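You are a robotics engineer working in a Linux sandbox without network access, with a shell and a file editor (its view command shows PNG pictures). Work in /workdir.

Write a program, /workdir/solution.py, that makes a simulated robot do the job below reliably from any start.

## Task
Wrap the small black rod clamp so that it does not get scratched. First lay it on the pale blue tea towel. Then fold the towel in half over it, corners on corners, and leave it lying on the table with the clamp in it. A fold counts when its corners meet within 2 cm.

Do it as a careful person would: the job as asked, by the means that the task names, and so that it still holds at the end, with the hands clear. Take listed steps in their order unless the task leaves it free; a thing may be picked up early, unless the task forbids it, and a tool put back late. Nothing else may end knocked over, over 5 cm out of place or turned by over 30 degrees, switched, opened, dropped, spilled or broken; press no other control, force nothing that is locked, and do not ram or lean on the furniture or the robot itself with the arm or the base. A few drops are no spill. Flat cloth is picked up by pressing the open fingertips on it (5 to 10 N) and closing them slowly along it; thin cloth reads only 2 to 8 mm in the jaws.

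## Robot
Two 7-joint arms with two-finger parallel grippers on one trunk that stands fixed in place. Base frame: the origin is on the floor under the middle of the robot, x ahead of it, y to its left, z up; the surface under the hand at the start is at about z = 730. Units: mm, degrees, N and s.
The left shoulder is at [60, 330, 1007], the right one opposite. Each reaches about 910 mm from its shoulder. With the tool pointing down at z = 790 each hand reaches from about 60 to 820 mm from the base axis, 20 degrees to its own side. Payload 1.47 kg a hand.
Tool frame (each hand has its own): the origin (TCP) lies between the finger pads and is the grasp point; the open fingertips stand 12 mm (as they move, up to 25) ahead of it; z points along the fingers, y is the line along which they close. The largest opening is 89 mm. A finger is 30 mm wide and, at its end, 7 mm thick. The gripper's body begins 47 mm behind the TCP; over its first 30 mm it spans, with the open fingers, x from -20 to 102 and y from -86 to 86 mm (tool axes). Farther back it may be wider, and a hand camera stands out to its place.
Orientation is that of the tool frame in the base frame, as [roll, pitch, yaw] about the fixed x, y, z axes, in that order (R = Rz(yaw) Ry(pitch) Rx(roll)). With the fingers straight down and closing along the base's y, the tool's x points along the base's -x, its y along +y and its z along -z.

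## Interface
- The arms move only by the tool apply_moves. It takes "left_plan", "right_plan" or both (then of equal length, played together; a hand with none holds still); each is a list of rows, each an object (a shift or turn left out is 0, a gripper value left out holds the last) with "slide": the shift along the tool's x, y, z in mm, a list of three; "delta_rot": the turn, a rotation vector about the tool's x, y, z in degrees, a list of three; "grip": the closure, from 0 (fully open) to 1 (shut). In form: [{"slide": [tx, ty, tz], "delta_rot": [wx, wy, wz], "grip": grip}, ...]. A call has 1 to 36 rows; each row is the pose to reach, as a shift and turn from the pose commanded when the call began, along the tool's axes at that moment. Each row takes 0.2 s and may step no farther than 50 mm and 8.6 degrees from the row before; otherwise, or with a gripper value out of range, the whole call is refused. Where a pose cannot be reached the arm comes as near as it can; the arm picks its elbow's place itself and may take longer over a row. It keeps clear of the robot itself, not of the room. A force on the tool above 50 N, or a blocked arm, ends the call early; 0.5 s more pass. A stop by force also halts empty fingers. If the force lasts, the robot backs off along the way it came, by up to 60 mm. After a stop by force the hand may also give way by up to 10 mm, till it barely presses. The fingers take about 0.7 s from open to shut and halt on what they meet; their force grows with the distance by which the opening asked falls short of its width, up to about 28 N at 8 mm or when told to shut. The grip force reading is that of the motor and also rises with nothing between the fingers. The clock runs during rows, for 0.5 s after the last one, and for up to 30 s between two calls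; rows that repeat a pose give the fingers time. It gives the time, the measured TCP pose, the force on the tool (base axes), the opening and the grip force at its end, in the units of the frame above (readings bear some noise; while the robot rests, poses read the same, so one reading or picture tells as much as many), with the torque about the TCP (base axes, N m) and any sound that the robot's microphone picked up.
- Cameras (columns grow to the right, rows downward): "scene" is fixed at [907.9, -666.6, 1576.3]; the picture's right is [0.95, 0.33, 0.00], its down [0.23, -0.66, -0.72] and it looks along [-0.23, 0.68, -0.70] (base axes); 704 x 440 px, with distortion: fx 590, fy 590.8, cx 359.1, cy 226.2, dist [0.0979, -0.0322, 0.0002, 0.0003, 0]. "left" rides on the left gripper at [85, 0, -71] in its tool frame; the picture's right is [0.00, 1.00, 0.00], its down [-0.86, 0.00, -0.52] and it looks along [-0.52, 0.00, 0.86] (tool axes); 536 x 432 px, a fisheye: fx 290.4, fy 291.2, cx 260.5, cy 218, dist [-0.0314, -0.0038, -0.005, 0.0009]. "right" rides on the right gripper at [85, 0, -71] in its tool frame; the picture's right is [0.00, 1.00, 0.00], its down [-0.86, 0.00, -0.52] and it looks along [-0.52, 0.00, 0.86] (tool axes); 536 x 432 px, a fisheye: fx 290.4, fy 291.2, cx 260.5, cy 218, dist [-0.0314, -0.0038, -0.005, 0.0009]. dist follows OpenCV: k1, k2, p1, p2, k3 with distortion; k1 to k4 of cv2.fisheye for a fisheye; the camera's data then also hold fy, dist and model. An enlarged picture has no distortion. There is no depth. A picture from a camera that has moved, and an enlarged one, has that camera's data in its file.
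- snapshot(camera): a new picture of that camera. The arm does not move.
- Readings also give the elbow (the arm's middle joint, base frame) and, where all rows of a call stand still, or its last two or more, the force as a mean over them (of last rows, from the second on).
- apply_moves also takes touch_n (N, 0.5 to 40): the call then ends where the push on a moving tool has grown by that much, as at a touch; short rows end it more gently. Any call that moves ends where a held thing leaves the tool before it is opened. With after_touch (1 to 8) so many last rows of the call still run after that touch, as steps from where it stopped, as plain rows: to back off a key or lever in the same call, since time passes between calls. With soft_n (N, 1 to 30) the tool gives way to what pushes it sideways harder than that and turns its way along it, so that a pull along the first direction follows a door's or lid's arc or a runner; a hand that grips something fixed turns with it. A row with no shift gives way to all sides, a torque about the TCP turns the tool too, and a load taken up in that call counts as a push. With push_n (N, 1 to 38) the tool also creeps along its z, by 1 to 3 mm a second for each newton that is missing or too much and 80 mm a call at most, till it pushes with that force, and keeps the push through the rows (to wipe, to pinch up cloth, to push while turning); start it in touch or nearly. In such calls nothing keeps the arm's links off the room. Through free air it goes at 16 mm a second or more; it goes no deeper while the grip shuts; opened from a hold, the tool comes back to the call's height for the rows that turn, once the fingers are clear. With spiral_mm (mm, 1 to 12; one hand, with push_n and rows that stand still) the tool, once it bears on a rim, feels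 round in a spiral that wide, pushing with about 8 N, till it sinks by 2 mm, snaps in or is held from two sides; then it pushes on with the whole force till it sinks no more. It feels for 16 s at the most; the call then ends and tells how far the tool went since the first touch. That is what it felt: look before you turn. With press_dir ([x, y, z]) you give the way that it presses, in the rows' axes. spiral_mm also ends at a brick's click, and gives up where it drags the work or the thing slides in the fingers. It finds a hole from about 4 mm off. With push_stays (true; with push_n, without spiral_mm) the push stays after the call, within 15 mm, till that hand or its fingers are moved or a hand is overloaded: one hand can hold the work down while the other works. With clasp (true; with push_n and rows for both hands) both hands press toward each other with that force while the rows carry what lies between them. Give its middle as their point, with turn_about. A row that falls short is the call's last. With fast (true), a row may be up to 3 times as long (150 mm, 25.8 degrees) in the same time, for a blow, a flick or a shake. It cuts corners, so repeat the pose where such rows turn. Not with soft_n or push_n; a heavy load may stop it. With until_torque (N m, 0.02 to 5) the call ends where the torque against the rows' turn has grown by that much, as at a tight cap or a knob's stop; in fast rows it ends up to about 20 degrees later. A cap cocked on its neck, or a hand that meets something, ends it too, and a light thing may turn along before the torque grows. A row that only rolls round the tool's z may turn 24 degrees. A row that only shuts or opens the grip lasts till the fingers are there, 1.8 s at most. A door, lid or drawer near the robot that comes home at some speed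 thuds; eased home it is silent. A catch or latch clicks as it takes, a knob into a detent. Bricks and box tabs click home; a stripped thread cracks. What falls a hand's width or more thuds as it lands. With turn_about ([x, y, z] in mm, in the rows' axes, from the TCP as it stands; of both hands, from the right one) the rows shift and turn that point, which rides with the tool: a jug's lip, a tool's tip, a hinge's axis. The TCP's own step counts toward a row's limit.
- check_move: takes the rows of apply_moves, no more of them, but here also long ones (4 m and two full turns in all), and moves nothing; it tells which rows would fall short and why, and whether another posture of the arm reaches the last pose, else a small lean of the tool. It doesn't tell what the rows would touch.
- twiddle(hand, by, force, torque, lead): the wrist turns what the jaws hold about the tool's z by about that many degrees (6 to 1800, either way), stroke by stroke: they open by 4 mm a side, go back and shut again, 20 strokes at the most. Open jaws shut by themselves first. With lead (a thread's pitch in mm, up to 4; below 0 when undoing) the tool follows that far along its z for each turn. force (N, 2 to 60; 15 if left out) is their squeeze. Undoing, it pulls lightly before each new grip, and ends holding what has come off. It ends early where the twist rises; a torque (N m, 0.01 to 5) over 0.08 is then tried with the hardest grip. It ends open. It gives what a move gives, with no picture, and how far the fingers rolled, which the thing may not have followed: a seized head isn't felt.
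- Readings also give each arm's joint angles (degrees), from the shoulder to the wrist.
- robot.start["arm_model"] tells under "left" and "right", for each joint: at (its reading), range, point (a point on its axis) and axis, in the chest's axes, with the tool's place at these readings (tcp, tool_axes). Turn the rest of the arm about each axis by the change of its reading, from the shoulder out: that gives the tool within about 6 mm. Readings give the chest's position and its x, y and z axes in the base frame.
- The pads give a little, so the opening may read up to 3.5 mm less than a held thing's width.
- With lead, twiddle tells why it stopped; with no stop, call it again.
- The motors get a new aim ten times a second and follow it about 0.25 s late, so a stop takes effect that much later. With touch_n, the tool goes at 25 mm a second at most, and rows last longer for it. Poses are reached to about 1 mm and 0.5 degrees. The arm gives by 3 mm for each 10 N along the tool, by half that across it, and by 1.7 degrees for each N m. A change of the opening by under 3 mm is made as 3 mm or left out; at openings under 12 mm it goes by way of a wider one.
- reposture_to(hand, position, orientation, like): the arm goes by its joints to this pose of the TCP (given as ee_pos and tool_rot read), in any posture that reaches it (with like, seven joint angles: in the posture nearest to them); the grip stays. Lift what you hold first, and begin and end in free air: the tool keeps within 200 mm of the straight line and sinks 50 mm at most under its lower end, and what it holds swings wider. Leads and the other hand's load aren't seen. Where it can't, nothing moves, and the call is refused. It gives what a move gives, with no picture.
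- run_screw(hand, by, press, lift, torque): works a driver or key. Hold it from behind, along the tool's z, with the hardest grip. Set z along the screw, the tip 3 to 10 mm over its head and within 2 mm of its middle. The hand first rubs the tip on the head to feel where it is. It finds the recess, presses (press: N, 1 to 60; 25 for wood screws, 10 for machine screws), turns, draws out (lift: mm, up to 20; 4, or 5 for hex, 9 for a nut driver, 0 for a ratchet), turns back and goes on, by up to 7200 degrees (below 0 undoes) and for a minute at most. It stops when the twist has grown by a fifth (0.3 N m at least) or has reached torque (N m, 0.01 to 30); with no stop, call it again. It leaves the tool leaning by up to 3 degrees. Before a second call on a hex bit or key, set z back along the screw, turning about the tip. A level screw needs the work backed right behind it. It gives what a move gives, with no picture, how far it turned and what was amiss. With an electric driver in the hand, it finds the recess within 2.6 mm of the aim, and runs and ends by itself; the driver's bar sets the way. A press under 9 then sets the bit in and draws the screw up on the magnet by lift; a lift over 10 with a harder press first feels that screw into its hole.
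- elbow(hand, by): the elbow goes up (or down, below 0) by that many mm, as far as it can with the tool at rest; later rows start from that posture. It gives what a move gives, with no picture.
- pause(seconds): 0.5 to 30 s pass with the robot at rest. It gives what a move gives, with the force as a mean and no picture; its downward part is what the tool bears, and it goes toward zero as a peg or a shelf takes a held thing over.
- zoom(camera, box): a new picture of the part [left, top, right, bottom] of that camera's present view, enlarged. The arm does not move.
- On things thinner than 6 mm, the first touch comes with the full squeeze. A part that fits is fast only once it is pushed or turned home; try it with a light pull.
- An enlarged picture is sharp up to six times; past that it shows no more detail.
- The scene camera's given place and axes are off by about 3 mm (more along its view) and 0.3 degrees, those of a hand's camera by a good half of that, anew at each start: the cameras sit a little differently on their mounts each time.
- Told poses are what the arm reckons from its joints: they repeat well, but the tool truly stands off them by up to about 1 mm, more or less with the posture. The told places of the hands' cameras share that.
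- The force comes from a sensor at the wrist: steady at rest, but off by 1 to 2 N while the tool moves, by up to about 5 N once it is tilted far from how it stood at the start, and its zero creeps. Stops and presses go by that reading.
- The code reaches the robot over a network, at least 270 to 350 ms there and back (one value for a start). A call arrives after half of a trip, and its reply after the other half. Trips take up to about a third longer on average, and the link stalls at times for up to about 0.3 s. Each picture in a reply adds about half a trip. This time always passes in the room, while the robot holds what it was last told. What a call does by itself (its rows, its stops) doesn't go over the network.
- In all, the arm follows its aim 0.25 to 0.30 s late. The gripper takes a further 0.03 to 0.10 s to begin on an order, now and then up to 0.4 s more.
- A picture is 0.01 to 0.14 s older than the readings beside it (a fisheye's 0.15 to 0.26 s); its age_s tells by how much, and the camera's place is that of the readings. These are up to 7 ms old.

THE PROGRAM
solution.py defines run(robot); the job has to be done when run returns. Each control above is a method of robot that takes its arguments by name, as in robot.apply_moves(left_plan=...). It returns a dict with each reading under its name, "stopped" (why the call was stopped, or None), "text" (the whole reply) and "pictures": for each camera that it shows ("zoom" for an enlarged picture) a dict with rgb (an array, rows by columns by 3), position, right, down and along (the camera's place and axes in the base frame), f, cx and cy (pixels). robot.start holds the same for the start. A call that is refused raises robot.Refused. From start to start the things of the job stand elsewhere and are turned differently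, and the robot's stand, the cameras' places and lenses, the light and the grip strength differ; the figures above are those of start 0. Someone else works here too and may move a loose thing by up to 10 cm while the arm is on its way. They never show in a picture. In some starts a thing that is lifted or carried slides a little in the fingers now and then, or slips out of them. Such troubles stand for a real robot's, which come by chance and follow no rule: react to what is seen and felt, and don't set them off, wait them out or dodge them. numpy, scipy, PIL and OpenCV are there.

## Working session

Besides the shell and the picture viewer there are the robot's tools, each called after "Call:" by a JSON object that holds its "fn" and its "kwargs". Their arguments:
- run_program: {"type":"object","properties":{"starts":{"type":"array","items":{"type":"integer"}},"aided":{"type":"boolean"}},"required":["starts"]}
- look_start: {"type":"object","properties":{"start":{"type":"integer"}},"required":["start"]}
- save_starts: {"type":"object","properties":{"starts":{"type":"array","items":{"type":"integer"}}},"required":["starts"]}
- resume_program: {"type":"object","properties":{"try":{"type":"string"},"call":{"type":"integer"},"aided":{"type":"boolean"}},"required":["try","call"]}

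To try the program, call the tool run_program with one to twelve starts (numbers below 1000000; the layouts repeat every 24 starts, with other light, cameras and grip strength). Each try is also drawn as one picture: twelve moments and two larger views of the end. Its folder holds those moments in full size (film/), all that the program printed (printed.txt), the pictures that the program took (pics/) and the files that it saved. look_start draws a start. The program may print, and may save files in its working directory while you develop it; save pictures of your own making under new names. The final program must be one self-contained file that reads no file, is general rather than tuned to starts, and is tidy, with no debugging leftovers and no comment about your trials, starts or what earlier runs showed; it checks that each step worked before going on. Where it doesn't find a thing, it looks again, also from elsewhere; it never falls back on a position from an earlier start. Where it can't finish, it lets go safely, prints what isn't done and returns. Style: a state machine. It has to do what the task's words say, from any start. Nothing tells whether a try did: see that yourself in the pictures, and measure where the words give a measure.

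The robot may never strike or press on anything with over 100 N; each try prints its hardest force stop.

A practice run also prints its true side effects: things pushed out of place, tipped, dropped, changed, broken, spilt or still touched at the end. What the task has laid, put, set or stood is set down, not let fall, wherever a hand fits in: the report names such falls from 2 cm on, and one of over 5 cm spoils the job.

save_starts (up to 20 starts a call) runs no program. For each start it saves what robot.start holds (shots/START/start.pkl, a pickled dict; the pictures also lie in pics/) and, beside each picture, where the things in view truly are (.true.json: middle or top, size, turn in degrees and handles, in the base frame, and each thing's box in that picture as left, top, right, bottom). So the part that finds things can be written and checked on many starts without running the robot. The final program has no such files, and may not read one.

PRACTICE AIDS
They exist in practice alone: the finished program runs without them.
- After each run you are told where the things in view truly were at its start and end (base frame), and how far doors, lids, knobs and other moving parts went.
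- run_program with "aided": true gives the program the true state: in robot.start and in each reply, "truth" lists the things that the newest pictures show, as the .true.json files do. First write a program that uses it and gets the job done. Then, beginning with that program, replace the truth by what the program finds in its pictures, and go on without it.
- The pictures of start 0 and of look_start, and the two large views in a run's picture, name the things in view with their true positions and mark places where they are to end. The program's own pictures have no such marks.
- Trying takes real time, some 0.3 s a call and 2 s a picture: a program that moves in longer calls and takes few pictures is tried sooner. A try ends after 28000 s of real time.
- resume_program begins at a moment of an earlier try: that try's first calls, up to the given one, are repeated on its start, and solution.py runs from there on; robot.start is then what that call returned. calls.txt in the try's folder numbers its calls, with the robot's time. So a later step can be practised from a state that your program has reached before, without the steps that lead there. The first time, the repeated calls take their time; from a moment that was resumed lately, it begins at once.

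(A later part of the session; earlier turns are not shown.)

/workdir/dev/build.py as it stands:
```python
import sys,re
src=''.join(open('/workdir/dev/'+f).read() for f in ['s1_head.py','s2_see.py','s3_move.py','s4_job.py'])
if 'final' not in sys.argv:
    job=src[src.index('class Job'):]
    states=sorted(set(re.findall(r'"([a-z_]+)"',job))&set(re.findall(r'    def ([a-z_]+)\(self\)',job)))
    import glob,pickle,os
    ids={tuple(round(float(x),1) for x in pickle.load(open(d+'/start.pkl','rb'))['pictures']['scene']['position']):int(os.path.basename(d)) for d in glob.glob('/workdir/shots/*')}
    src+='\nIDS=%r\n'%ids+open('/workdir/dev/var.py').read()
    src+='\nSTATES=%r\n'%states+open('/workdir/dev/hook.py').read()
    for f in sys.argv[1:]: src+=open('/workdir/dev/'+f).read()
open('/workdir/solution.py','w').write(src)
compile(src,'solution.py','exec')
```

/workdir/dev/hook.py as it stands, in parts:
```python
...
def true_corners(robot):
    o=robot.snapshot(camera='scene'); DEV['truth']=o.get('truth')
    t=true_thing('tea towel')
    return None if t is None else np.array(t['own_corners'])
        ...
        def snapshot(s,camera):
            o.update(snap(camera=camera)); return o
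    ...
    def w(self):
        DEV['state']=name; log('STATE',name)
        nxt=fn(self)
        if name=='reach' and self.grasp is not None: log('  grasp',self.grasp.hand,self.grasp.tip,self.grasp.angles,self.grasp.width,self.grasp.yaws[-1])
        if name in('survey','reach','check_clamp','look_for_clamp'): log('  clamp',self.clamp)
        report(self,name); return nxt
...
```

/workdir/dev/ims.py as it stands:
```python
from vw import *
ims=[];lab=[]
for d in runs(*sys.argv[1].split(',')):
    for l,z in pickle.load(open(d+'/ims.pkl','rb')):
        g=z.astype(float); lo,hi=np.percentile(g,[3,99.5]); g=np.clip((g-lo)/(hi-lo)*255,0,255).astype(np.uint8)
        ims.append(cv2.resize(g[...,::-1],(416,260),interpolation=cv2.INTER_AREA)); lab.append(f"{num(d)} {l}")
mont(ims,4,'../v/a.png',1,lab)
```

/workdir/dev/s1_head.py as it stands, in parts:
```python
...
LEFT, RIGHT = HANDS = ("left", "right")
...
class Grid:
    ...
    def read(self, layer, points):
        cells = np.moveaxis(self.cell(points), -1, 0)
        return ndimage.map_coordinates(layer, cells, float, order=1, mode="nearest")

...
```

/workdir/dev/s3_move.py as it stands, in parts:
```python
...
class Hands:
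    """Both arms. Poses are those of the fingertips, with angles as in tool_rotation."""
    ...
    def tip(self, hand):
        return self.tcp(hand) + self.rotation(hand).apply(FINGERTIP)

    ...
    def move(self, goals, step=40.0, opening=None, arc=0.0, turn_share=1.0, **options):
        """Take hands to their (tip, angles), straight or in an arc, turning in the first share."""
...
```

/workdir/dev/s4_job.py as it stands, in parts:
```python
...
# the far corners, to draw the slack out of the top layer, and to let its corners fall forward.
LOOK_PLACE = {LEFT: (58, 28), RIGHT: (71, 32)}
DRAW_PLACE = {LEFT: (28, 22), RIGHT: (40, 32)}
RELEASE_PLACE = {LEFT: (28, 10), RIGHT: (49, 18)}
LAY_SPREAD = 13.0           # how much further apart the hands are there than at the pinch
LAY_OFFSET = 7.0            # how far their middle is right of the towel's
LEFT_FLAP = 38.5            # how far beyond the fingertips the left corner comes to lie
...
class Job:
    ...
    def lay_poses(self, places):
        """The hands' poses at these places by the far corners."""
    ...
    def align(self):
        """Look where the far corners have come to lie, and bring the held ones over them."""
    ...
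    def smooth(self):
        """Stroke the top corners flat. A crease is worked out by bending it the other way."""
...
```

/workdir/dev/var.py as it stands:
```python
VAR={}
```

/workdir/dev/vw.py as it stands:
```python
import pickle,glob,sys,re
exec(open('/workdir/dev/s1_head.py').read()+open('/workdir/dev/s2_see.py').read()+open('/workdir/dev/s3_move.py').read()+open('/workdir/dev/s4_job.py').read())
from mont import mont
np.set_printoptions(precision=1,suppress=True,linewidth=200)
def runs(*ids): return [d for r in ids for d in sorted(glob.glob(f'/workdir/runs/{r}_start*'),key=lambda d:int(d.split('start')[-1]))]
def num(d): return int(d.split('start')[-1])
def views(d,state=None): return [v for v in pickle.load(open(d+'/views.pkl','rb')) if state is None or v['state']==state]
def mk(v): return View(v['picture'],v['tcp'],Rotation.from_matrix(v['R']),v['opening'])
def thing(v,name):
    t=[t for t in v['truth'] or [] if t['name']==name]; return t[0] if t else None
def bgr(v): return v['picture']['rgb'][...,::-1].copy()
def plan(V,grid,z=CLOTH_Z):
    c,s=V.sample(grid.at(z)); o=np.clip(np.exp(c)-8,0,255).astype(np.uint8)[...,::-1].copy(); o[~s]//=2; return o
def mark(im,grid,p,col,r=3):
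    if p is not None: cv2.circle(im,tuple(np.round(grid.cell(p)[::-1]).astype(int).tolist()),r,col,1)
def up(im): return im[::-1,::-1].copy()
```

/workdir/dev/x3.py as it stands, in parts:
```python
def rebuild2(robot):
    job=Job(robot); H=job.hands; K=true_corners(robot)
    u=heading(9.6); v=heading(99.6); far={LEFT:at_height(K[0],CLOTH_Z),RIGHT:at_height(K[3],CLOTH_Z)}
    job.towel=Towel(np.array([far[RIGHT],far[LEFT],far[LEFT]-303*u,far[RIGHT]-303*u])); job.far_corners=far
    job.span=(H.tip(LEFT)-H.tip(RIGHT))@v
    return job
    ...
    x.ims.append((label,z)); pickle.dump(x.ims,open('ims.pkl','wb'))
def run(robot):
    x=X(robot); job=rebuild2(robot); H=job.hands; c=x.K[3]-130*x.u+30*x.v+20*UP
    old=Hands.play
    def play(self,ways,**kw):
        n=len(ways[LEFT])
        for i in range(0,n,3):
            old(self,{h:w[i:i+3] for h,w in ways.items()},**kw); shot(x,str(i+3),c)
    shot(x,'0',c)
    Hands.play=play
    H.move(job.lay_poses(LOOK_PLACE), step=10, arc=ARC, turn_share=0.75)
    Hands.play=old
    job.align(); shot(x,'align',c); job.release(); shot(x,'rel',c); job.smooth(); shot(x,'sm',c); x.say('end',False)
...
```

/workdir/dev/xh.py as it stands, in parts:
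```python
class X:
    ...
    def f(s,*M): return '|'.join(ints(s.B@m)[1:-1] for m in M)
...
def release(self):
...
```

View /workdir/v/a.png

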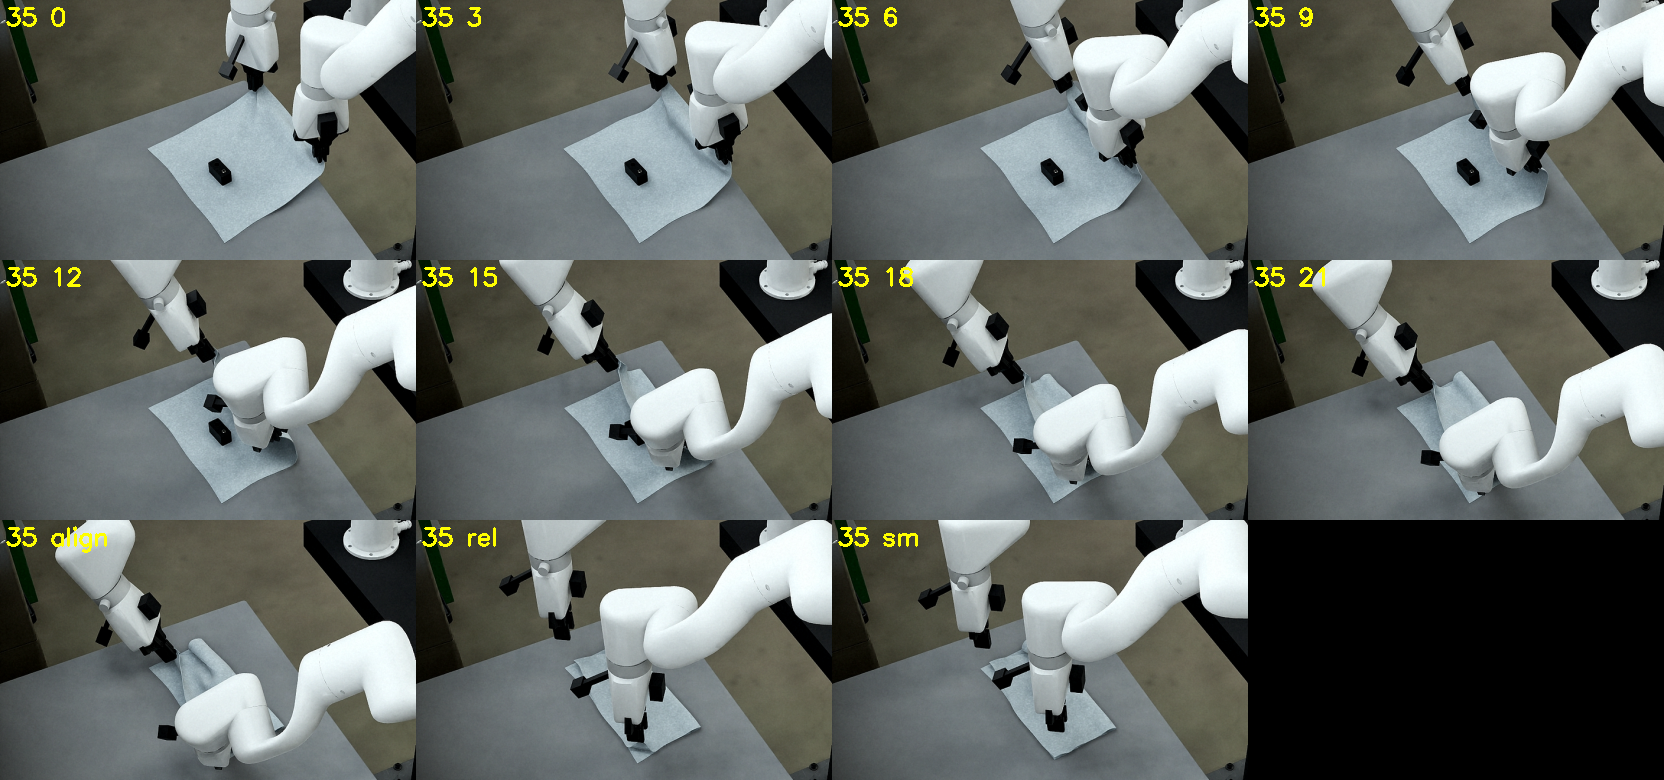

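```bash
cd /workdir/dev && python3 - <<'E'
s=open('x3.py').read()
s=s[:s.index('def run(robot):')]+'''def run(robot):
    x=X(robot); job=rebuild2(robot); H=job.hands
    H.move(job.lay_poses(LOOK_PLACE), step=10, arc=ARC, turn_share=0.75)
    job.align(); job.release(); job.smooth()
ARC=38
'''
open('x3.py','w').write(s)
E
cat > vv.sh <<'E'
#!/bin/bash
cd /workdir/dev; echo "$1" > xv.py; python3 build.py xh.py x3.py xv.py
E
chmod +x vv.sh; ./vv.sh "RELEASE_PLACE[RIGHT]=(40,18)"
```

```text
(no output)
```

Call:
{"fn": "resume_program", "kwargs": {"try": "054_start35", "call": 64, "aided": true}}

```text
start 35: the program ran to its end; ended at 171 s after 28 calls; force stops 0; side effects: none; picture: runs/057_start35/film.png
truly, at the start (base frame, mm): rod clamp middle [455.0, 461.0, 742.0], turned 152.0 degrees; tea towel middle [649.0, -51.0, 731.0], its own corners [[778.0, 129.0, 731.0], [480.0, 79.0, 731.0], [525.0, -221.0, 731.0], [823.0, -171.0, 731.0]], 100% lying open; tea table top top [765.0, 300.0, 730.0], turned -90.0 degrees; mug middle [570.0, 419.0, 777.0], turned -140.0 degrees
truly, at the end (base frame, mm): rod clamp middle [561.0, -58.0, 743.0], turned 97.0 degrees; tea towel middle [575.0, -59.0, 736.0], its own corners [[626.0, 93.0, 731.0], [625.0, 95.0, 733.0], [646.0, -198.0, 739.0], [659.0, -199.0, 731.0]], 50% lying open; tea table top top [765.0, 300.0, 730.0], turned -90.0 degrees; mug middle [570.0, 419.0, 777.0], turned -140.0 degrees
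align -1,-4,0|-1,-2,0 held -37,20,18|-5,5,27 T 3 release -26,-23,24|-13,5,13 smooth -1,2,2|-13,3,8
```

Call:
{"fn": "resume_program", "kwargs": {"try": "054_start25", "call": 64, "aided": true}}

```text
start 25: the program ran to its end; ended at 173 s after 28 calls; force stops 0; side effects: none; picture: runs/058_start25/film.png
truly, at the start (base frame, mm): rod clamp middle [620.0, 289.0, 742.0], turned 91.0 degrees; tea towel middle [599.0, -101.0, 731.0], its own corners [[728.0, 79.0, 731.0], [430.0, 29.0, 731.0], [475.0, -272.0, 731.0], [773.0, -221.0, 731.0]], 100% lying open; tea table top top [715.0, 250.0, 730.0], turned -90.0 degrees; mug middle [520.0, 400.0, 777.0], turned -140.0 degrees; mug middle [700.0, 470.0, 777.0], turned -100.0 degrees; mug middle [550.0, 570.0, 777.0], turned 180.0 degrees; flask cup middle [900.0, 350.0, 962.0], turned -90.0 degrees
truly, at the end (base frame, mm): rod clamp middle [559.0, -100.0, 743.0], turned 98.0 degrees; tea towel middle [578.0, -100.0, 736.0], its own corners [[625.0, 53.0, 731.0], [622.0, 54.0, 735.0], [672.0, -228.0, 731.0], [659.0, -240.0, 731.0]], 52% lying open; tea table top top [715.0, 250.0, 730.0], turned -90.0 degrees; mug middle [520.0, 400.0, 777.0], turned -140.0 degrees; vacuum flask middle [900.0, 350.0, 856.0], turned -90.0 degrees
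truly, parts that move: kettle lid turns from 0 (shut) to 82 (open) degrees: -0 at the start, -0 to -0 on the way, -0 at the end; kettle switch turns from 0 (shut) to 14 (open) degrees: 0 at the start, 0 to 0 on the way, 0 at the end
align -1,-3,0|-2,0,0 held -37,20,18|-3,2,24 T 4 release -26,-22,23|12,10,3 smooth -3,1,4|15,10,0
```

```bash
cd /workdir/dev && ./vv.sh "ARC=62"
```

```text
(no output)
```

Call:
{"fn": "resume_program", "kwargs": {"try": "054_start35", "call": 64, "aided": true}}

```text
start 35: the program ran to its end; ended at 172 s after 28 calls; force stops 0; side effects: none; picture: runs/059_start35/film.png
truly, at the start (base frame, mm): rod clamp middle [455.0, 461.0, 742.0], turned 152.0 degrees; tea towel middle [649.0, -51.0, 731.0], its own corners [[778.0, 129.0, 731.0], [480.0, 79.0, 731.0], [525.0, -221.0, 731.0], [823.0, -171.0, 731.0]], 100% lying open; tea table top top [765.0, 300.0, 730.0], turned -90.0 degrees; mug middle [570.0, 419.0, 777.0], turned -140.0 degrees
truly, at the end (base frame, mm): rod clamp middle [561.0, -57.0, 743.0], turned 96.0 degrees; tea towel middle [573.0, -58.0, 735.0], its own corners [[626.0, 93.0, 731.0], [623.0, 92.0, 733.0], [637.0, -199.0, 739.0], [658.0, -199.0, 731.0]], 50% lying open; tea table top top [765.0, 300.0, 730.0], turned -90.0 degrees; mug middle [570.0, 419.0, 777.0], turned -140.0 degrees
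align 0,-4,0|-1,-3,0 held -45,23,18|-5,5,28 T 3 release -29,-25,24|-20,6,13 smooth -3,0,2|-21,4,8
```

Call:
{"fn": "resume_program", "kwargs": {"try": "054_start25", "call": 64, "aided": true}}

```text
start 25: the program ran to its end; ended at 173 s after 28 calls; force stops 0; side effects: none; picture: runs/060_start25/film.png
truly, at the start (base frame, mm): rod clamp middle [620.0, 289.0, 742.0], turned 91.0 degrees; tea towel middle [599.0, -101.0, 731.0], its own corners [[728.0, 79.0, 731.0], [430.0, 29.0, 731.0], [475.0, -272.0, 731.0], [773.0, -221.0, 731.0]], 100% lying open; tea table top top [715.0, 250.0, 730.0], turned -90.0 degrees; mug middle [520.0, 400.0, 777.0], turned -140.0 degrees; mug middle [700.0, 470.0, 777.0], turned -100.0 degrees; mug middle [550.0, 570.0, 777.0], turned 180.0 degrees; flask cup middle [900.0, 350.0, 962.0], turned -90.0 degrees
truly, at the end (base frame, mm): rod clamp middle [559.0, -100.0, 743.0], turned 98.0 degrees; tea towel middle [576.0, -101.0, 736.0], its own corners [[624.0, 53.0, 731.0], [620.0, 50.0, 735.0], [666.0, -230.0, 731.0], [659.0, -241.0, 731.0]], 51% lying open; tea table top top [715.0, 250.0, 730.0], turned -90.0 degrees; mug middle [520.0, 400.0, 777.0], turned -140.0 degrees; vacuum flask middle [900.0, 350.0, 856.0], turned -90.0 degrees
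align -1,-3,0|-3,1,0 held -45,20,17|-2,2,25 T 4 release -27,-24,23|-7,24,38 smooth -4,-2,4|9,10,0
```

```bash
cd /workdir/dev && cat > xt.py <<'E'
def run(robot):
    x=X(robot); job=rebuild2(robot); H=job.hands
    H.move(job.lay_poses(LOOK_PLACE), step=10, arc=ARC, turn_share=0.75)
    job.align()
    old=Hands.play
    def play(self,ways,**kw):
        n=len(next(iter(ways.values()))); k=1 if n==3 else 2
        for i in range(0,n,k):
            old(self,{h:w[i:i+k] for h,w in ways.items()},**kw)
            K=true_corners(robot); print(x.f(K[2]-K[3],self.tip(RIGHT)-K[3]),end='; ')
            if len(x.ims)<8: x.ims.append((str(len(x.ims)),robot.snapshot(camera='right')['pictures']['right']['rgb'][130:355,90:450])); pickle.dump(x.ims,open('ims.pkl','wb'))
    Hands.play=play
    job.release()
E
python3 build.py xh.py x3.py xt.py
```

```text
(no output)
```

Call:
{"fn": "resume_program", "kwargs": {"try": "054_start35", "call": 64, "aided": true}}

```text
start 35: the program ran to its end; ended at 162 s after 38 calls; force stops 0; side effects: none; picture: runs/061_start35/film.png
truly, at the start (base frame, mm): rod clamp middle [455.0, 461.0, 742.0], turned 152.0 degrees; tea towel middle [649.0, -51.0, 731.0], its own corners [[778.0, 129.0, 731.0], [480.0, 79.0, 731.0], [525.0, -221.0, 731.0], [823.0, -171.0, 731.0]], 100% lying open; tea table top top [765.0, 300.0, 730.0], turned -90.0 degrees; mug middle [570.0, 419.0, 777.0], turned -140.0 degrees
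truly, at the end (base frame, mm): rod clamp middle [560.0, -59.0, 743.0], turned 98.0 degrees; tea towel middle [572.0, -60.0, 736.0], its own corners [[632.0, 102.0, 731.0], [608.0, 72.0, 755.0], [636.0, -199.0, 743.0], [658.0, -200.0, 731.0]], 51% lying open; tea table top top [765.0, 300.0, 730.0], turned -90.0 degrees; mug middle [570.0, 419.0, 777.0], turned -140.0 degrees; mug middle [750.0, 489.0, 777.0], turned -100.0 degrees; vacuum flask middle [950.0, 400.0, 856.0], turned -90.0 degrees
align 0,-3,0|-1,-2,0 held -46,20,18|-5,4,28 T 3 -54,22,45|-47,16,18; -53,27,45|-46,18,18; -50,32,46|-47,17,18; -41,20,43|-40,11,21; -22,3,12|-31,4,26; -22,3,12|-24,-3,28; -22,3,12|-17,-8,33; -22,3,12|-17,-9,48; -22,3,12|-17,-9,62; -22,3,12|-16,-9,78; release -29,-26,24|-22,5,12
```

Call:
{"fn": "resume_program", "kwargs": {"try": "054_start25", "call": 64, "aided": true}}

```text
start 25: the program ran to its end; ended at 163 s after 38 calls; force stops 0; side effects: none; picture: runs/062_start25/film.png
truly, at the start (base frame, mm): rod clamp middle [620.0, 289.0, 742.0], turned 91.0 degrees; tea towel middle [599.0, -101.0, 731.0], its own corners [[728.0, 79.0, 731.0], [430.0, 29.0, 731.0], [475.0, -272.0, 731.0], [773.0, -221.0, 731.0]], 100% lying open; tea table top top [715.0, 250.0, 730.0], turned -90.0 degrees; mug middle [520.0, 400.0, 777.0], turned -140.0 degrees; mug middle [700.0, 470.0, 777.0], turned -100.0 degrees; mug middle [550.0, 570.0, 777.0], turned 180.0 degrees; flask cup middle [900.0, 350.0, 962.0], turned -90.0 degrees
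truly, at the end (base frame, mm): rod clamp middle [559.0, -101.0, 743.0], turned 99.0 degrees; tea towel middle [576.0, -101.0, 736.0], its own corners [[630.0, 61.0, 731.0], [608.0, 34.0, 754.0], [663.0, -231.0, 733.0], [659.0, -241.0, 731.0]], 51% lying open; tea table top top [715.0, 250.0, 730.0], turned -90.0 degrees; mug middle [520.0, 400.0, 777.0], turned -140.0 degrees; vacuum flask middle [900.0, 350.0, 856.0], turned -90.0 degrees; flask cup middle [900.0, 350.0, 962.0], turned -90.0 degrees; mug middle [700.0, 470.0, 777.0], turned -100.0 degrees
align -1,-3,0|-3,0,0 held -44,21,18|-3,2,24 T 4 -63,42,44|-46,14,19; -55,52,43|-46,17,18; -50,57,41|-46,17,18; -33,44,50|-37,11,22; -13,32,46|-31,4,25; 5,10,2|-23,-3,29; 5,10,2|-16,-9,32; 5,10,2|-16,-9,47; 5,10,2|-16,-9,62; 5,10,2|-15,-8,77; release -26,-23,23|6,9,2
```

```bash
cd /workdir/dev && python3 ims.py 061,062
```

```text
(no output)
```

View /workdir/v/a.png

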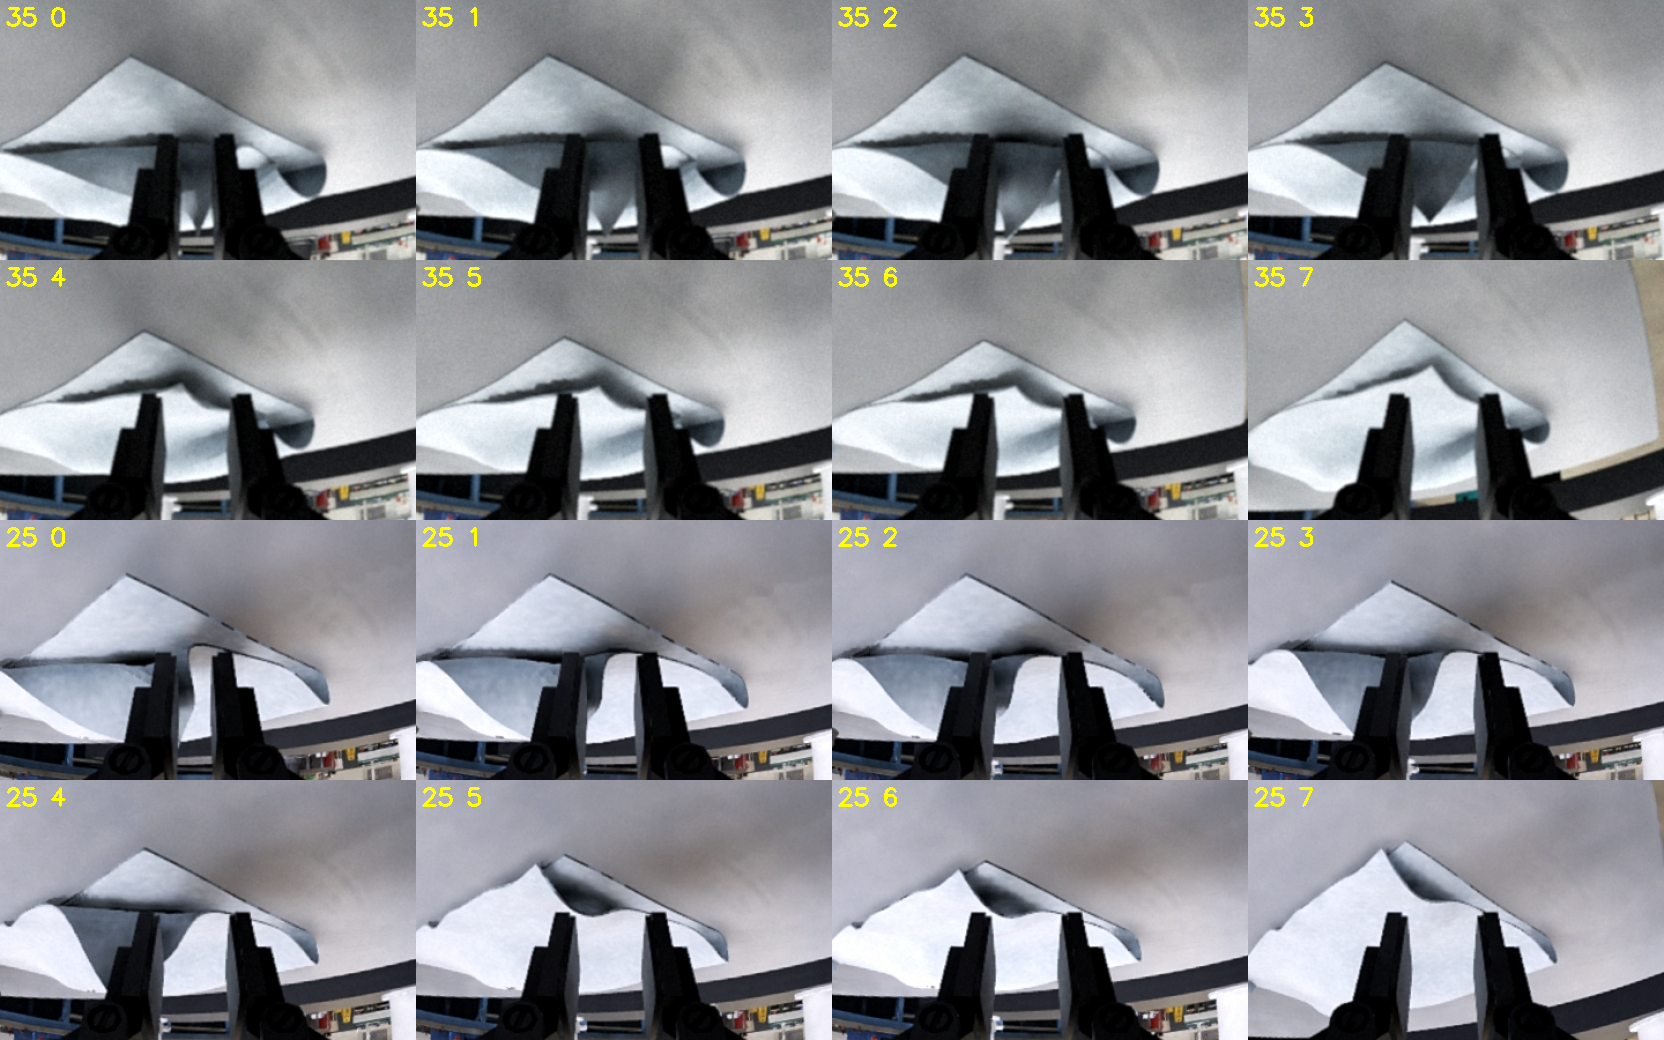

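```bash
cd /workdir/dev && ./vv.sh "RELEASE_PLACE[RIGHT]=(47,30)"
```

```text
(no output)
```

Call:
{"fn": "resume_program", "kwargs": {"try": "054_start35", "call": 64, "aided": true}}

```text
start 35: the program ran to its end; ended at 171 s after 28 calls; force stops 0; side effects: none; picture: runs/063_start35/film.png
truly, at the start (base frame, mm): rod clamp middle [455.0, 461.0, 742.0], turned 152.0 degrees; tea towel middle [649.0, -51.0, 731.0], its own corners [[778.0, 129.0, 731.0], [480.0, 79.0, 731.0], [525.0, -221.0, 731.0], [823.0, -171.0, 731.0]], 100% lying open; tea table top top [765.0, 300.0, 730.0], turned -90.0 degrees; mug middle [570.0, 419.0, 777.0], turned -140.0 degrees
truly, at the end (base frame, mm): rod clamp middle [561.0, -56.0, 743.0], turned 97.0 degrees; tea towel middle [576.0, -58.0, 736.0], its own corners [[627.0, 94.0, 731.0], [627.0, 92.0, 736.0], [645.0, -198.0, 739.0], [658.0, -198.0, 731.0]], 50% lying open; tea table top top [765.0, 300.0, 730.0], turned -90.0 degrees; mug middle [570.0, 419.0, 777.0], turned -140.0 degrees
align -1,-4,0|-1,-2,0 held -43,22,30|-5,5,28 T 3 release -24,-24,23|-13,3,10 smooth 0,-2,5|-13,2,8
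```

```bash
cd /workdir/dev && ./vv.sh "LAY_ANGLES[RIGHT]=(-20,-32,0)"
```

```text
(no output)
```

Call:
{"fn": "resume_program", "kwargs": {"try": "054_start35", "call": 64, "aided": true}}

```text
start 35: the program crashed; ended at 142 s after 11 calls; force stops 0; side effects: none; picture: runs/064_start35/film.png
truly, at the start (base frame, mm): rod clamp middle [455.0, 461.0, 742.0], turned 152.0 degrees; tea towel middle [649.0, -51.0, 731.0], its own corners [[778.0, 129.0, 731.0], [480.0, 79.0, 731.0], [525.0, -221.0, 731.0], [823.0, -171.0, 731.0]], 100% lying open; tea table top top [765.0, 300.0, 730.0], turned -90.0 degrees; mug middle [570.0, 419.0, 777.0], turned -140.0 degrees
truly, at the end (base frame, mm): rod clamp middle [560.0, -59.0, 743.0], turned 98.0 degrees; tea towel middle [572.0, -59.0, 736.0], its own corners [[634.0, 101.0, 731.0], [611.0, 70.0, 755.0], [614.0, -181.0, 770.0], [657.0, -200.0, 731.0]], 50% lying open; tea table top top [765.0, 300.0, 730.0], turned -90.0 degrees; mug middle [570.0, 419.0, 777.0], turned -140.0 degrees; mug middle [750.0, 489.0, 777.0], turned -100.0 degrees; vacuum flask middle [950.0, 400.0, 856.0], turned -90.0 degrees
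align 0,-3,0|-1,-1,0 held -45,21,17|-9,3,29 T 3 Traceback (most recent call last):
  File "<frozen runpy>", line 203, in _run_module_as_main
  File "<frozen runpy>", line 88, in _run_code
  File "solution.py", line 1143, in run
    job.align(); job.release(); job.smooth()
                 ~~~~~~~~~~~^^
  File "solution.py", line 1058, in w
    nxt=fn(self)
  File "solution.py", line 929, in release
    hands.shift({hand: 40 * towel.outward(hand) + 15 * UP for hand in HANDS}, step=6)
    ~~~~~~~~~~~^^^^^^^^^^^^^^^^^^^^^^^^^^^^^^^^^^^^^^^^^^^^^^^^^^^^^^^^^^^^^^^^^^^^^^
  File "solution.py", line 497, in shift
    return self.move({hand: (self.tip(hand) + shift, self.angles(hand))
           ~~~~~~~~~^^^^^^^^^^^^^^^^^^^^^^^^^^^^^^^^^^^^^^^^^^^^^^^^^^^
                      for hand, shift in shifts.items()}, **options)
                      ^^^^^^^^^^^^^^^^^^^^^^^^^^^^^^^^^^^^^^^^^^^^^^
  File "solution.py", line 494, in move
    return self.play(ways, **options)
           ~~~~~~~~~^^^^^^^^^^^^^^^^^
  File "solution.py", line 1035, in play
    try: return _play(self,ways,**kw)
                ~~~~~^^^^^^^^^^^^^^^^
  File "solution.py", line 479, in play
    raise Blocked("a pose was out of reach")
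<run_path>.Blocked: a pose was out of reach
```

Call:
{"fn": "resume_program", "kwargs": {"try": "054_start25", "call": 64, "aided": true}}

```text
start 25: the program crashed; ended at 143 s after 11 calls; force stops 0; side effects: tea towel is still touched; picture: runs/065_start25/film.png
truly, at the start (base frame, mm): rod clamp middle [620.0, 289.0, 742.0], turned 91.0 degrees; tea towel middle [599.0, -101.0, 731.0], its own corners [[728.0, 79.0, 731.0], [430.0, 29.0, 731.0], [475.0, -272.0, 731.0], [773.0, -221.0, 731.0]], 100% lying open; tea table top top [715.0, 250.0, 730.0], turned -90.0 degrees; mug middle [520.0, 400.0, 777.0], turned -140.0 degrees; mug middle [700.0, 470.0, 777.0], turned -100.0 degrees; mug middle [550.0, 570.0, 777.0], turned 180.0 degrees; flask cup middle [900.0, 350.0, 962.0], turned -90.0 degrees
truly, at the end (base frame, mm): rod clamp middle [559.0, -101.0, 743.0], turned 98.0 degrees; tea towel middle [574.0, -102.0, 737.0], its own corners [[631.0, 61.0, 731.0], [606.0, 29.0, 754.0], [624.0, -232.0, 777.0], [658.0, -241.0, 731.0]], 50% lying open; tea table top top [715.0, 250.0, 730.0], turned -90.0 degrees; mug middle [520.0, 400.0, 777.0], turned -140.0 degrees; vacuum flask middle [900.0, 350.0, 856.0], turned -90.0 degrees; mug middle [700.0, 470.0, 777.0], turned -100.0 degrees; flask cup middle [900.0, 350.0, 962.0], turned -90.0 degrees
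align 0,-3,0|-4,0,0 held -42,21,18|-4,1,23 T 4 Traceback (most recent call last):
  File "<frozen runpy>", line 203, in _run_module_as_main
  File "<frozen runpy>", line 88, in _run_code
  File "solution.py", line 1143, in run
    job.align(); job.release(); job.smooth()
                 ~~~~~~~~~~~^^
  File "solution.py", line 1058, in w
    nxt=fn(self)
  File "solution.py", line 929, in release
    hands.shift({hand: 40 * towel.outward(hand) + 15 * UP for hand in HANDS}, step=6)
    ~~~~~~~~~~~^^^^^^^^^^^^^^^^^^^^^^^^^^^^^^^^^^^^^^^^^^^^^^^^^^^^^^^^^^^^^^^^^^^^^^
  File "solution.py", line 497, in shift
    return self.move({hand: (self.tip(hand) + shift, self.angles(hand))
           ~~~~~~~~~^^^^^^^^^^^^^^^^^^^^^^^^^^^^^^^^^^^^^^^^^^^^^^^^^^^
                      for hand, shift in shifts.items()}, **options)
                      ^^^^^^^^^^^^^^^^^^^^^^^^^^^^^^^^^^^^^^^^^^^^^^
  File "solution.py", line 494, in move
    return self.play(ways, **options)
           ~~~~~~~~~^^^^^^^^^^^^^^^^^
  File "solution.py", line 1035, in play
    try: return _play(self,ways,**kw)
                ~~~~~^^^^^^^^^^^^^^^^
  File "solution.py", line 479, in play
    raise Blocked("a pose was out of reach")
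<run_path>.Blocked: a pose was out of reach
```

```bash
cd /workdir/dev && ./vv.sh "RELEASE_PLACE[RIGHT]=(47,30)"
```

```text
(no output)
```

Call:
{"fn": "resume_program", "kwargs": {"try": "054_start25", "call": 64, "aided": true}}

```text
start 25: the program ran to its end; ended at 171 s after 28 calls; force stops 0; side effects: none; picture: runs/066_start25/film.png
truly, at the start (base frame, mm): rod clamp middle [620.0, 289.0, 742.0], turned 91.0 degrees; tea towel middle [599.0, -101.0, 731.0], its own corners [[728.0, 79.0, 731.0], [430.0, 29.0, 731.0], [475.0, -272.0, 731.0], [773.0, -221.0, 731.0]], 100% lying open; tea table top top [715.0, 250.0, 730.0], turned -90.0 degrees; mug middle [520.0, 400.0, 777.0], turned -140.0 degrees; mug middle [700.0, 470.0, 777.0], turned -100.0 degrees; mug middle [550.0, 570.0, 777.0], turned 180.0 degrees; flask cup middle [900.0, 350.0, 962.0], turned -90.0 degrees
truly, at the end (base frame, mm): rod clamp middle [559.0, -100.0, 743.0], turned 98.0 degrees; tea towel middle [577.0, -101.0, 735.0], its own corners [[624.0, 53.0, 731.0], [619.0, 52.0, 733.0], [670.0, -231.0, 731.0], [659.0, -241.0, 731.0]], 51% lying open; tea table top top [715.0, 250.0, 730.0], turned -90.0 degrees; mug middle [520.0, 400.0, 777.0], turned -140.0 degrees; vacuum flask middle [900.0, 350.0, 856.0], turned -90.0 degrees
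align -1,-3,0|-3,0,0 held -42,21,31|-3,2,24 T 4 release -27,-23,23|13,8,0 smooth -5,0,2|13,8,0
```

```bash
cd /workdir/dev && ./vv.sh "RELEASE_PLACE[RIGHT]=(47,42); DRAW_PLACE[RIGHT]=(47,42)"
```

```text
(no output)
```

Call:
{"fn": "resume_program", "kwargs": {"try": "054_start35", "call": 64, "aided": true}}

```text
start 35: the program ran to its end; ended at 171 s after 28 calls; force stops 0; side effects: none; picture: runs/067_start35/film.png
truly, at the start (base frame, mm): rod clamp middle [455.0, 461.0, 742.0], turned 152.0 degrees; tea towel middle [649.0, -51.0, 731.0], its own corners [[778.0, 129.0, 731.0], [480.0, 79.0, 731.0], [525.0, -221.0, 731.0], [823.0, -171.0, 731.0]], 100% lying open; tea table top top [765.0, 300.0, 730.0], turned -90.0 degrees; mug middle [570.0, 419.0, 777.0], turned -140.0 degrees
truly, at the end (base frame, mm): rod clamp middle [561.0, -57.0, 743.0], turned 97.0 degrees; tea towel middle [575.0, -58.0, 736.0], its own corners [[627.0, 93.0, 731.0], [624.0, 93.0, 733.0], [651.0, -194.0, 737.0], [659.0, -197.0, 731.0]], 50% lying open; tea table top top [765.0, 300.0, 730.0], turned -90.0 degrees; mug middle [570.0, 419.0, 777.0], turned -140.0 degrees
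align 0,-3,0|-1,-2,0 held -44,22,42|-5,5,28 T 4 release -28,-26,24|-7,5,8 smooth -3,1,2|-7,4,6
```

Call:
{"fn": "resume_program", "kwargs": {"try": "054_start25", "call": 64, "aided": true}}

```text
start 25: the program ran to its end; ended at 172 s after 28 calls; force stops 0; side effects: none; picture: runs/068_start25/film.png
truly, at the start (base frame, mm): rod clamp middle [620.0, 289.0, 742.0], turned 91.0 degrees; tea towel middle [599.0, -101.0, 731.0], its own corners [[728.0, 79.0, 731.0], [430.0, 29.0, 731.0], [475.0, -272.0, 731.0], [773.0, -221.0, 731.0]], 100% lying open; tea table top top [715.0, 250.0, 730.0], turned -90.0 degrees; mug middle [520.0, 400.0, 777.0], turned -140.0 degrees; mug middle [700.0, 470.0, 777.0], turned -100.0 degrees; mug middle [550.0, 570.0, 777.0], turned 180.0 degrees; flask cup middle [900.0, 350.0, 962.0], turned -90.0 degrees
truly, at the end (base frame, mm): rod clamp middle [559.0, -100.0, 743.0], turned 98.0 degrees; tea towel middle [578.0, -101.0, 735.0], its own corners [[623.0, 52.0, 731.0], [619.0, 52.0, 733.0], [673.0, -229.0, 731.0], [660.0, -241.0, 731.0]], 52% lying open; tea table top top [715.0, 250.0, 730.0], turned -90.0 degrees; mug middle [520.0, 400.0, 777.0], turned -140.0 degrees; vacuum flask middle [900.0, 350.0, 856.0], turned -90.0 degrees
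align -1,-3,0|-2,-1,0 held -44,21,42|-3,2,24 T 5 release -27,-24,23|14,10,0 smooth -4,1,2|15,10,0
```

```bash
cd /workdir/dev && ./vv.sh "RELEASE_PLACE[RIGHT]=(60,58); DRAW_PLACE[RIGHT]=(60,58); LOOK_PLACE[RIGHT]=(78,50)"
```

```text
(no output)
```

Call:
{"fn": "resume_program", "kwargs": {"try": "054_start35", "call": 64, "aided": true}}

```text
start 35: the program ran to its end; ended at 171 s after 28 calls; force stops 0; side effects: none; picture: runs/069_start35/film.png
truly, at the start (base frame, mm): rod clamp middle [455.0, 461.0, 742.0], turned 152.0 degrees; tea towel middle [649.0, -51.0, 731.0], its own corners [[778.0, 129.0, 731.0], [480.0, 79.0, 731.0], [525.0, -221.0, 731.0], [823.0, -171.0, 731.0]], 100% lying open; tea table top top [765.0, 300.0, 730.0], turned -90.0 degrees; mug middle [570.0, 419.0, 777.0], turned -140.0 degrees
truly, at the end (base frame, mm): rod clamp middle [561.0, -57.0, 743.0], turned 97.0 degrees; tea towel middle [575.0, -57.0, 736.0], its own corners [[626.0, 95.0, 731.0], [625.0, 93.0, 733.0], [655.0, -190.0, 734.0], [658.0, -197.0, 731.0]], 50% lying open; tea table top top [765.0, 300.0, 730.0], turned -90.0 degrees; mug middle [570.0, 419.0, 777.0], turned -140.0 degrees
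align 1,-4,0|-4,-2,0 held -54,22,58|-6,5,29 T 8 release -30,-26,24|-2,7,5 smooth -1,-2,2|-2,7,3
```

Call:
{"fn": "resume_program", "kwargs": {"try": "054_start25", "call": 64, "aided": true}}

```text
start 25: the program ran to its end; ended at 174 s after 28 calls; force stops 0; side effects: none; picture: runs/070_start25/film.png
truly, at the start (base frame, mm): rod clamp middle [620.0, 289.0, 742.0], turned 91.0 degrees; tea towel middle [599.0, -101.0, 731.0], its own corners [[728.0, 79.0, 731.0], [430.0, 29.0, 731.0], [475.0, -272.0, 731.0], [773.0, -221.0, 731.0]], 100% lying open; tea table top top [715.0, 250.0, 730.0], turned -90.0 degrees; mug middle [520.0, 400.0, 777.0], turned -140.0 degrees; mug middle [700.0, 470.0, 777.0], turned -100.0 degrees; mug middle [550.0, 570.0, 777.0], turned 180.0 degrees; flask cup middle [900.0, 350.0, 962.0], turned -90.0 degrees
truly, at the end (base frame, mm): rod clamp middle [559.0, -100.0, 743.0], turned 98.0 degrees; tea towel middle [577.0, -98.0, 735.0], its own corners [[625.0, 51.0, 731.0], [619.0, 57.0, 732.0], [674.0, -218.0, 731.0], [656.0, -242.0, 731.0]], 53% lying open; tea table top top [715.0, 250.0, 730.0], turned -90.0 degrees; mug middle [520.0, 400.0, 777.0], turned -140.0 degrees; vacuum flask middle [900.0, 350.0, 856.0], turned -90.0 degrees
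align 1,-3,0|-5,-1,0 held -53,19,58|-3,2,24 T 9 release -30,-17,23|22,21,0 smooth -5,7,1|22,21,0
```

```bash
cd /workdir/dev && python3 - <<'E'
s=open('s4_job.py').read()
s=s.replace('LOOK_PLACE = {LEFT: (58, 28), RIGHT: (71, 32)}','LOOK_PLACE = {LEFT: (58, 28), RIGHT: (75, 38)}')
s=s.replace('DRAW_PLACE = {LEFT: (28, 22), RIGHT: (40, 32)}','DRAW_PLACE = {LEFT: (28, 22), RIGHT: (52, 40)}')
s=s.replace('RELEASE_PLACE = {LEFT: (28, 10), RIGHT: (49, 18)}','RELEASE_PLACE = {LEFT: (28, 10), RIGHT: (52, 40)}')
s=s.replace('LAY_OFFSET = 7.0 ','LAY_OFFSET = 8.0 ').replace('LAY_SPREAD = 13.0 ','LAY_SPREAD = 12.0 ')
open('s4_job.py','w').write(s)
E
python3 build.py
```

```text
(no output)
```

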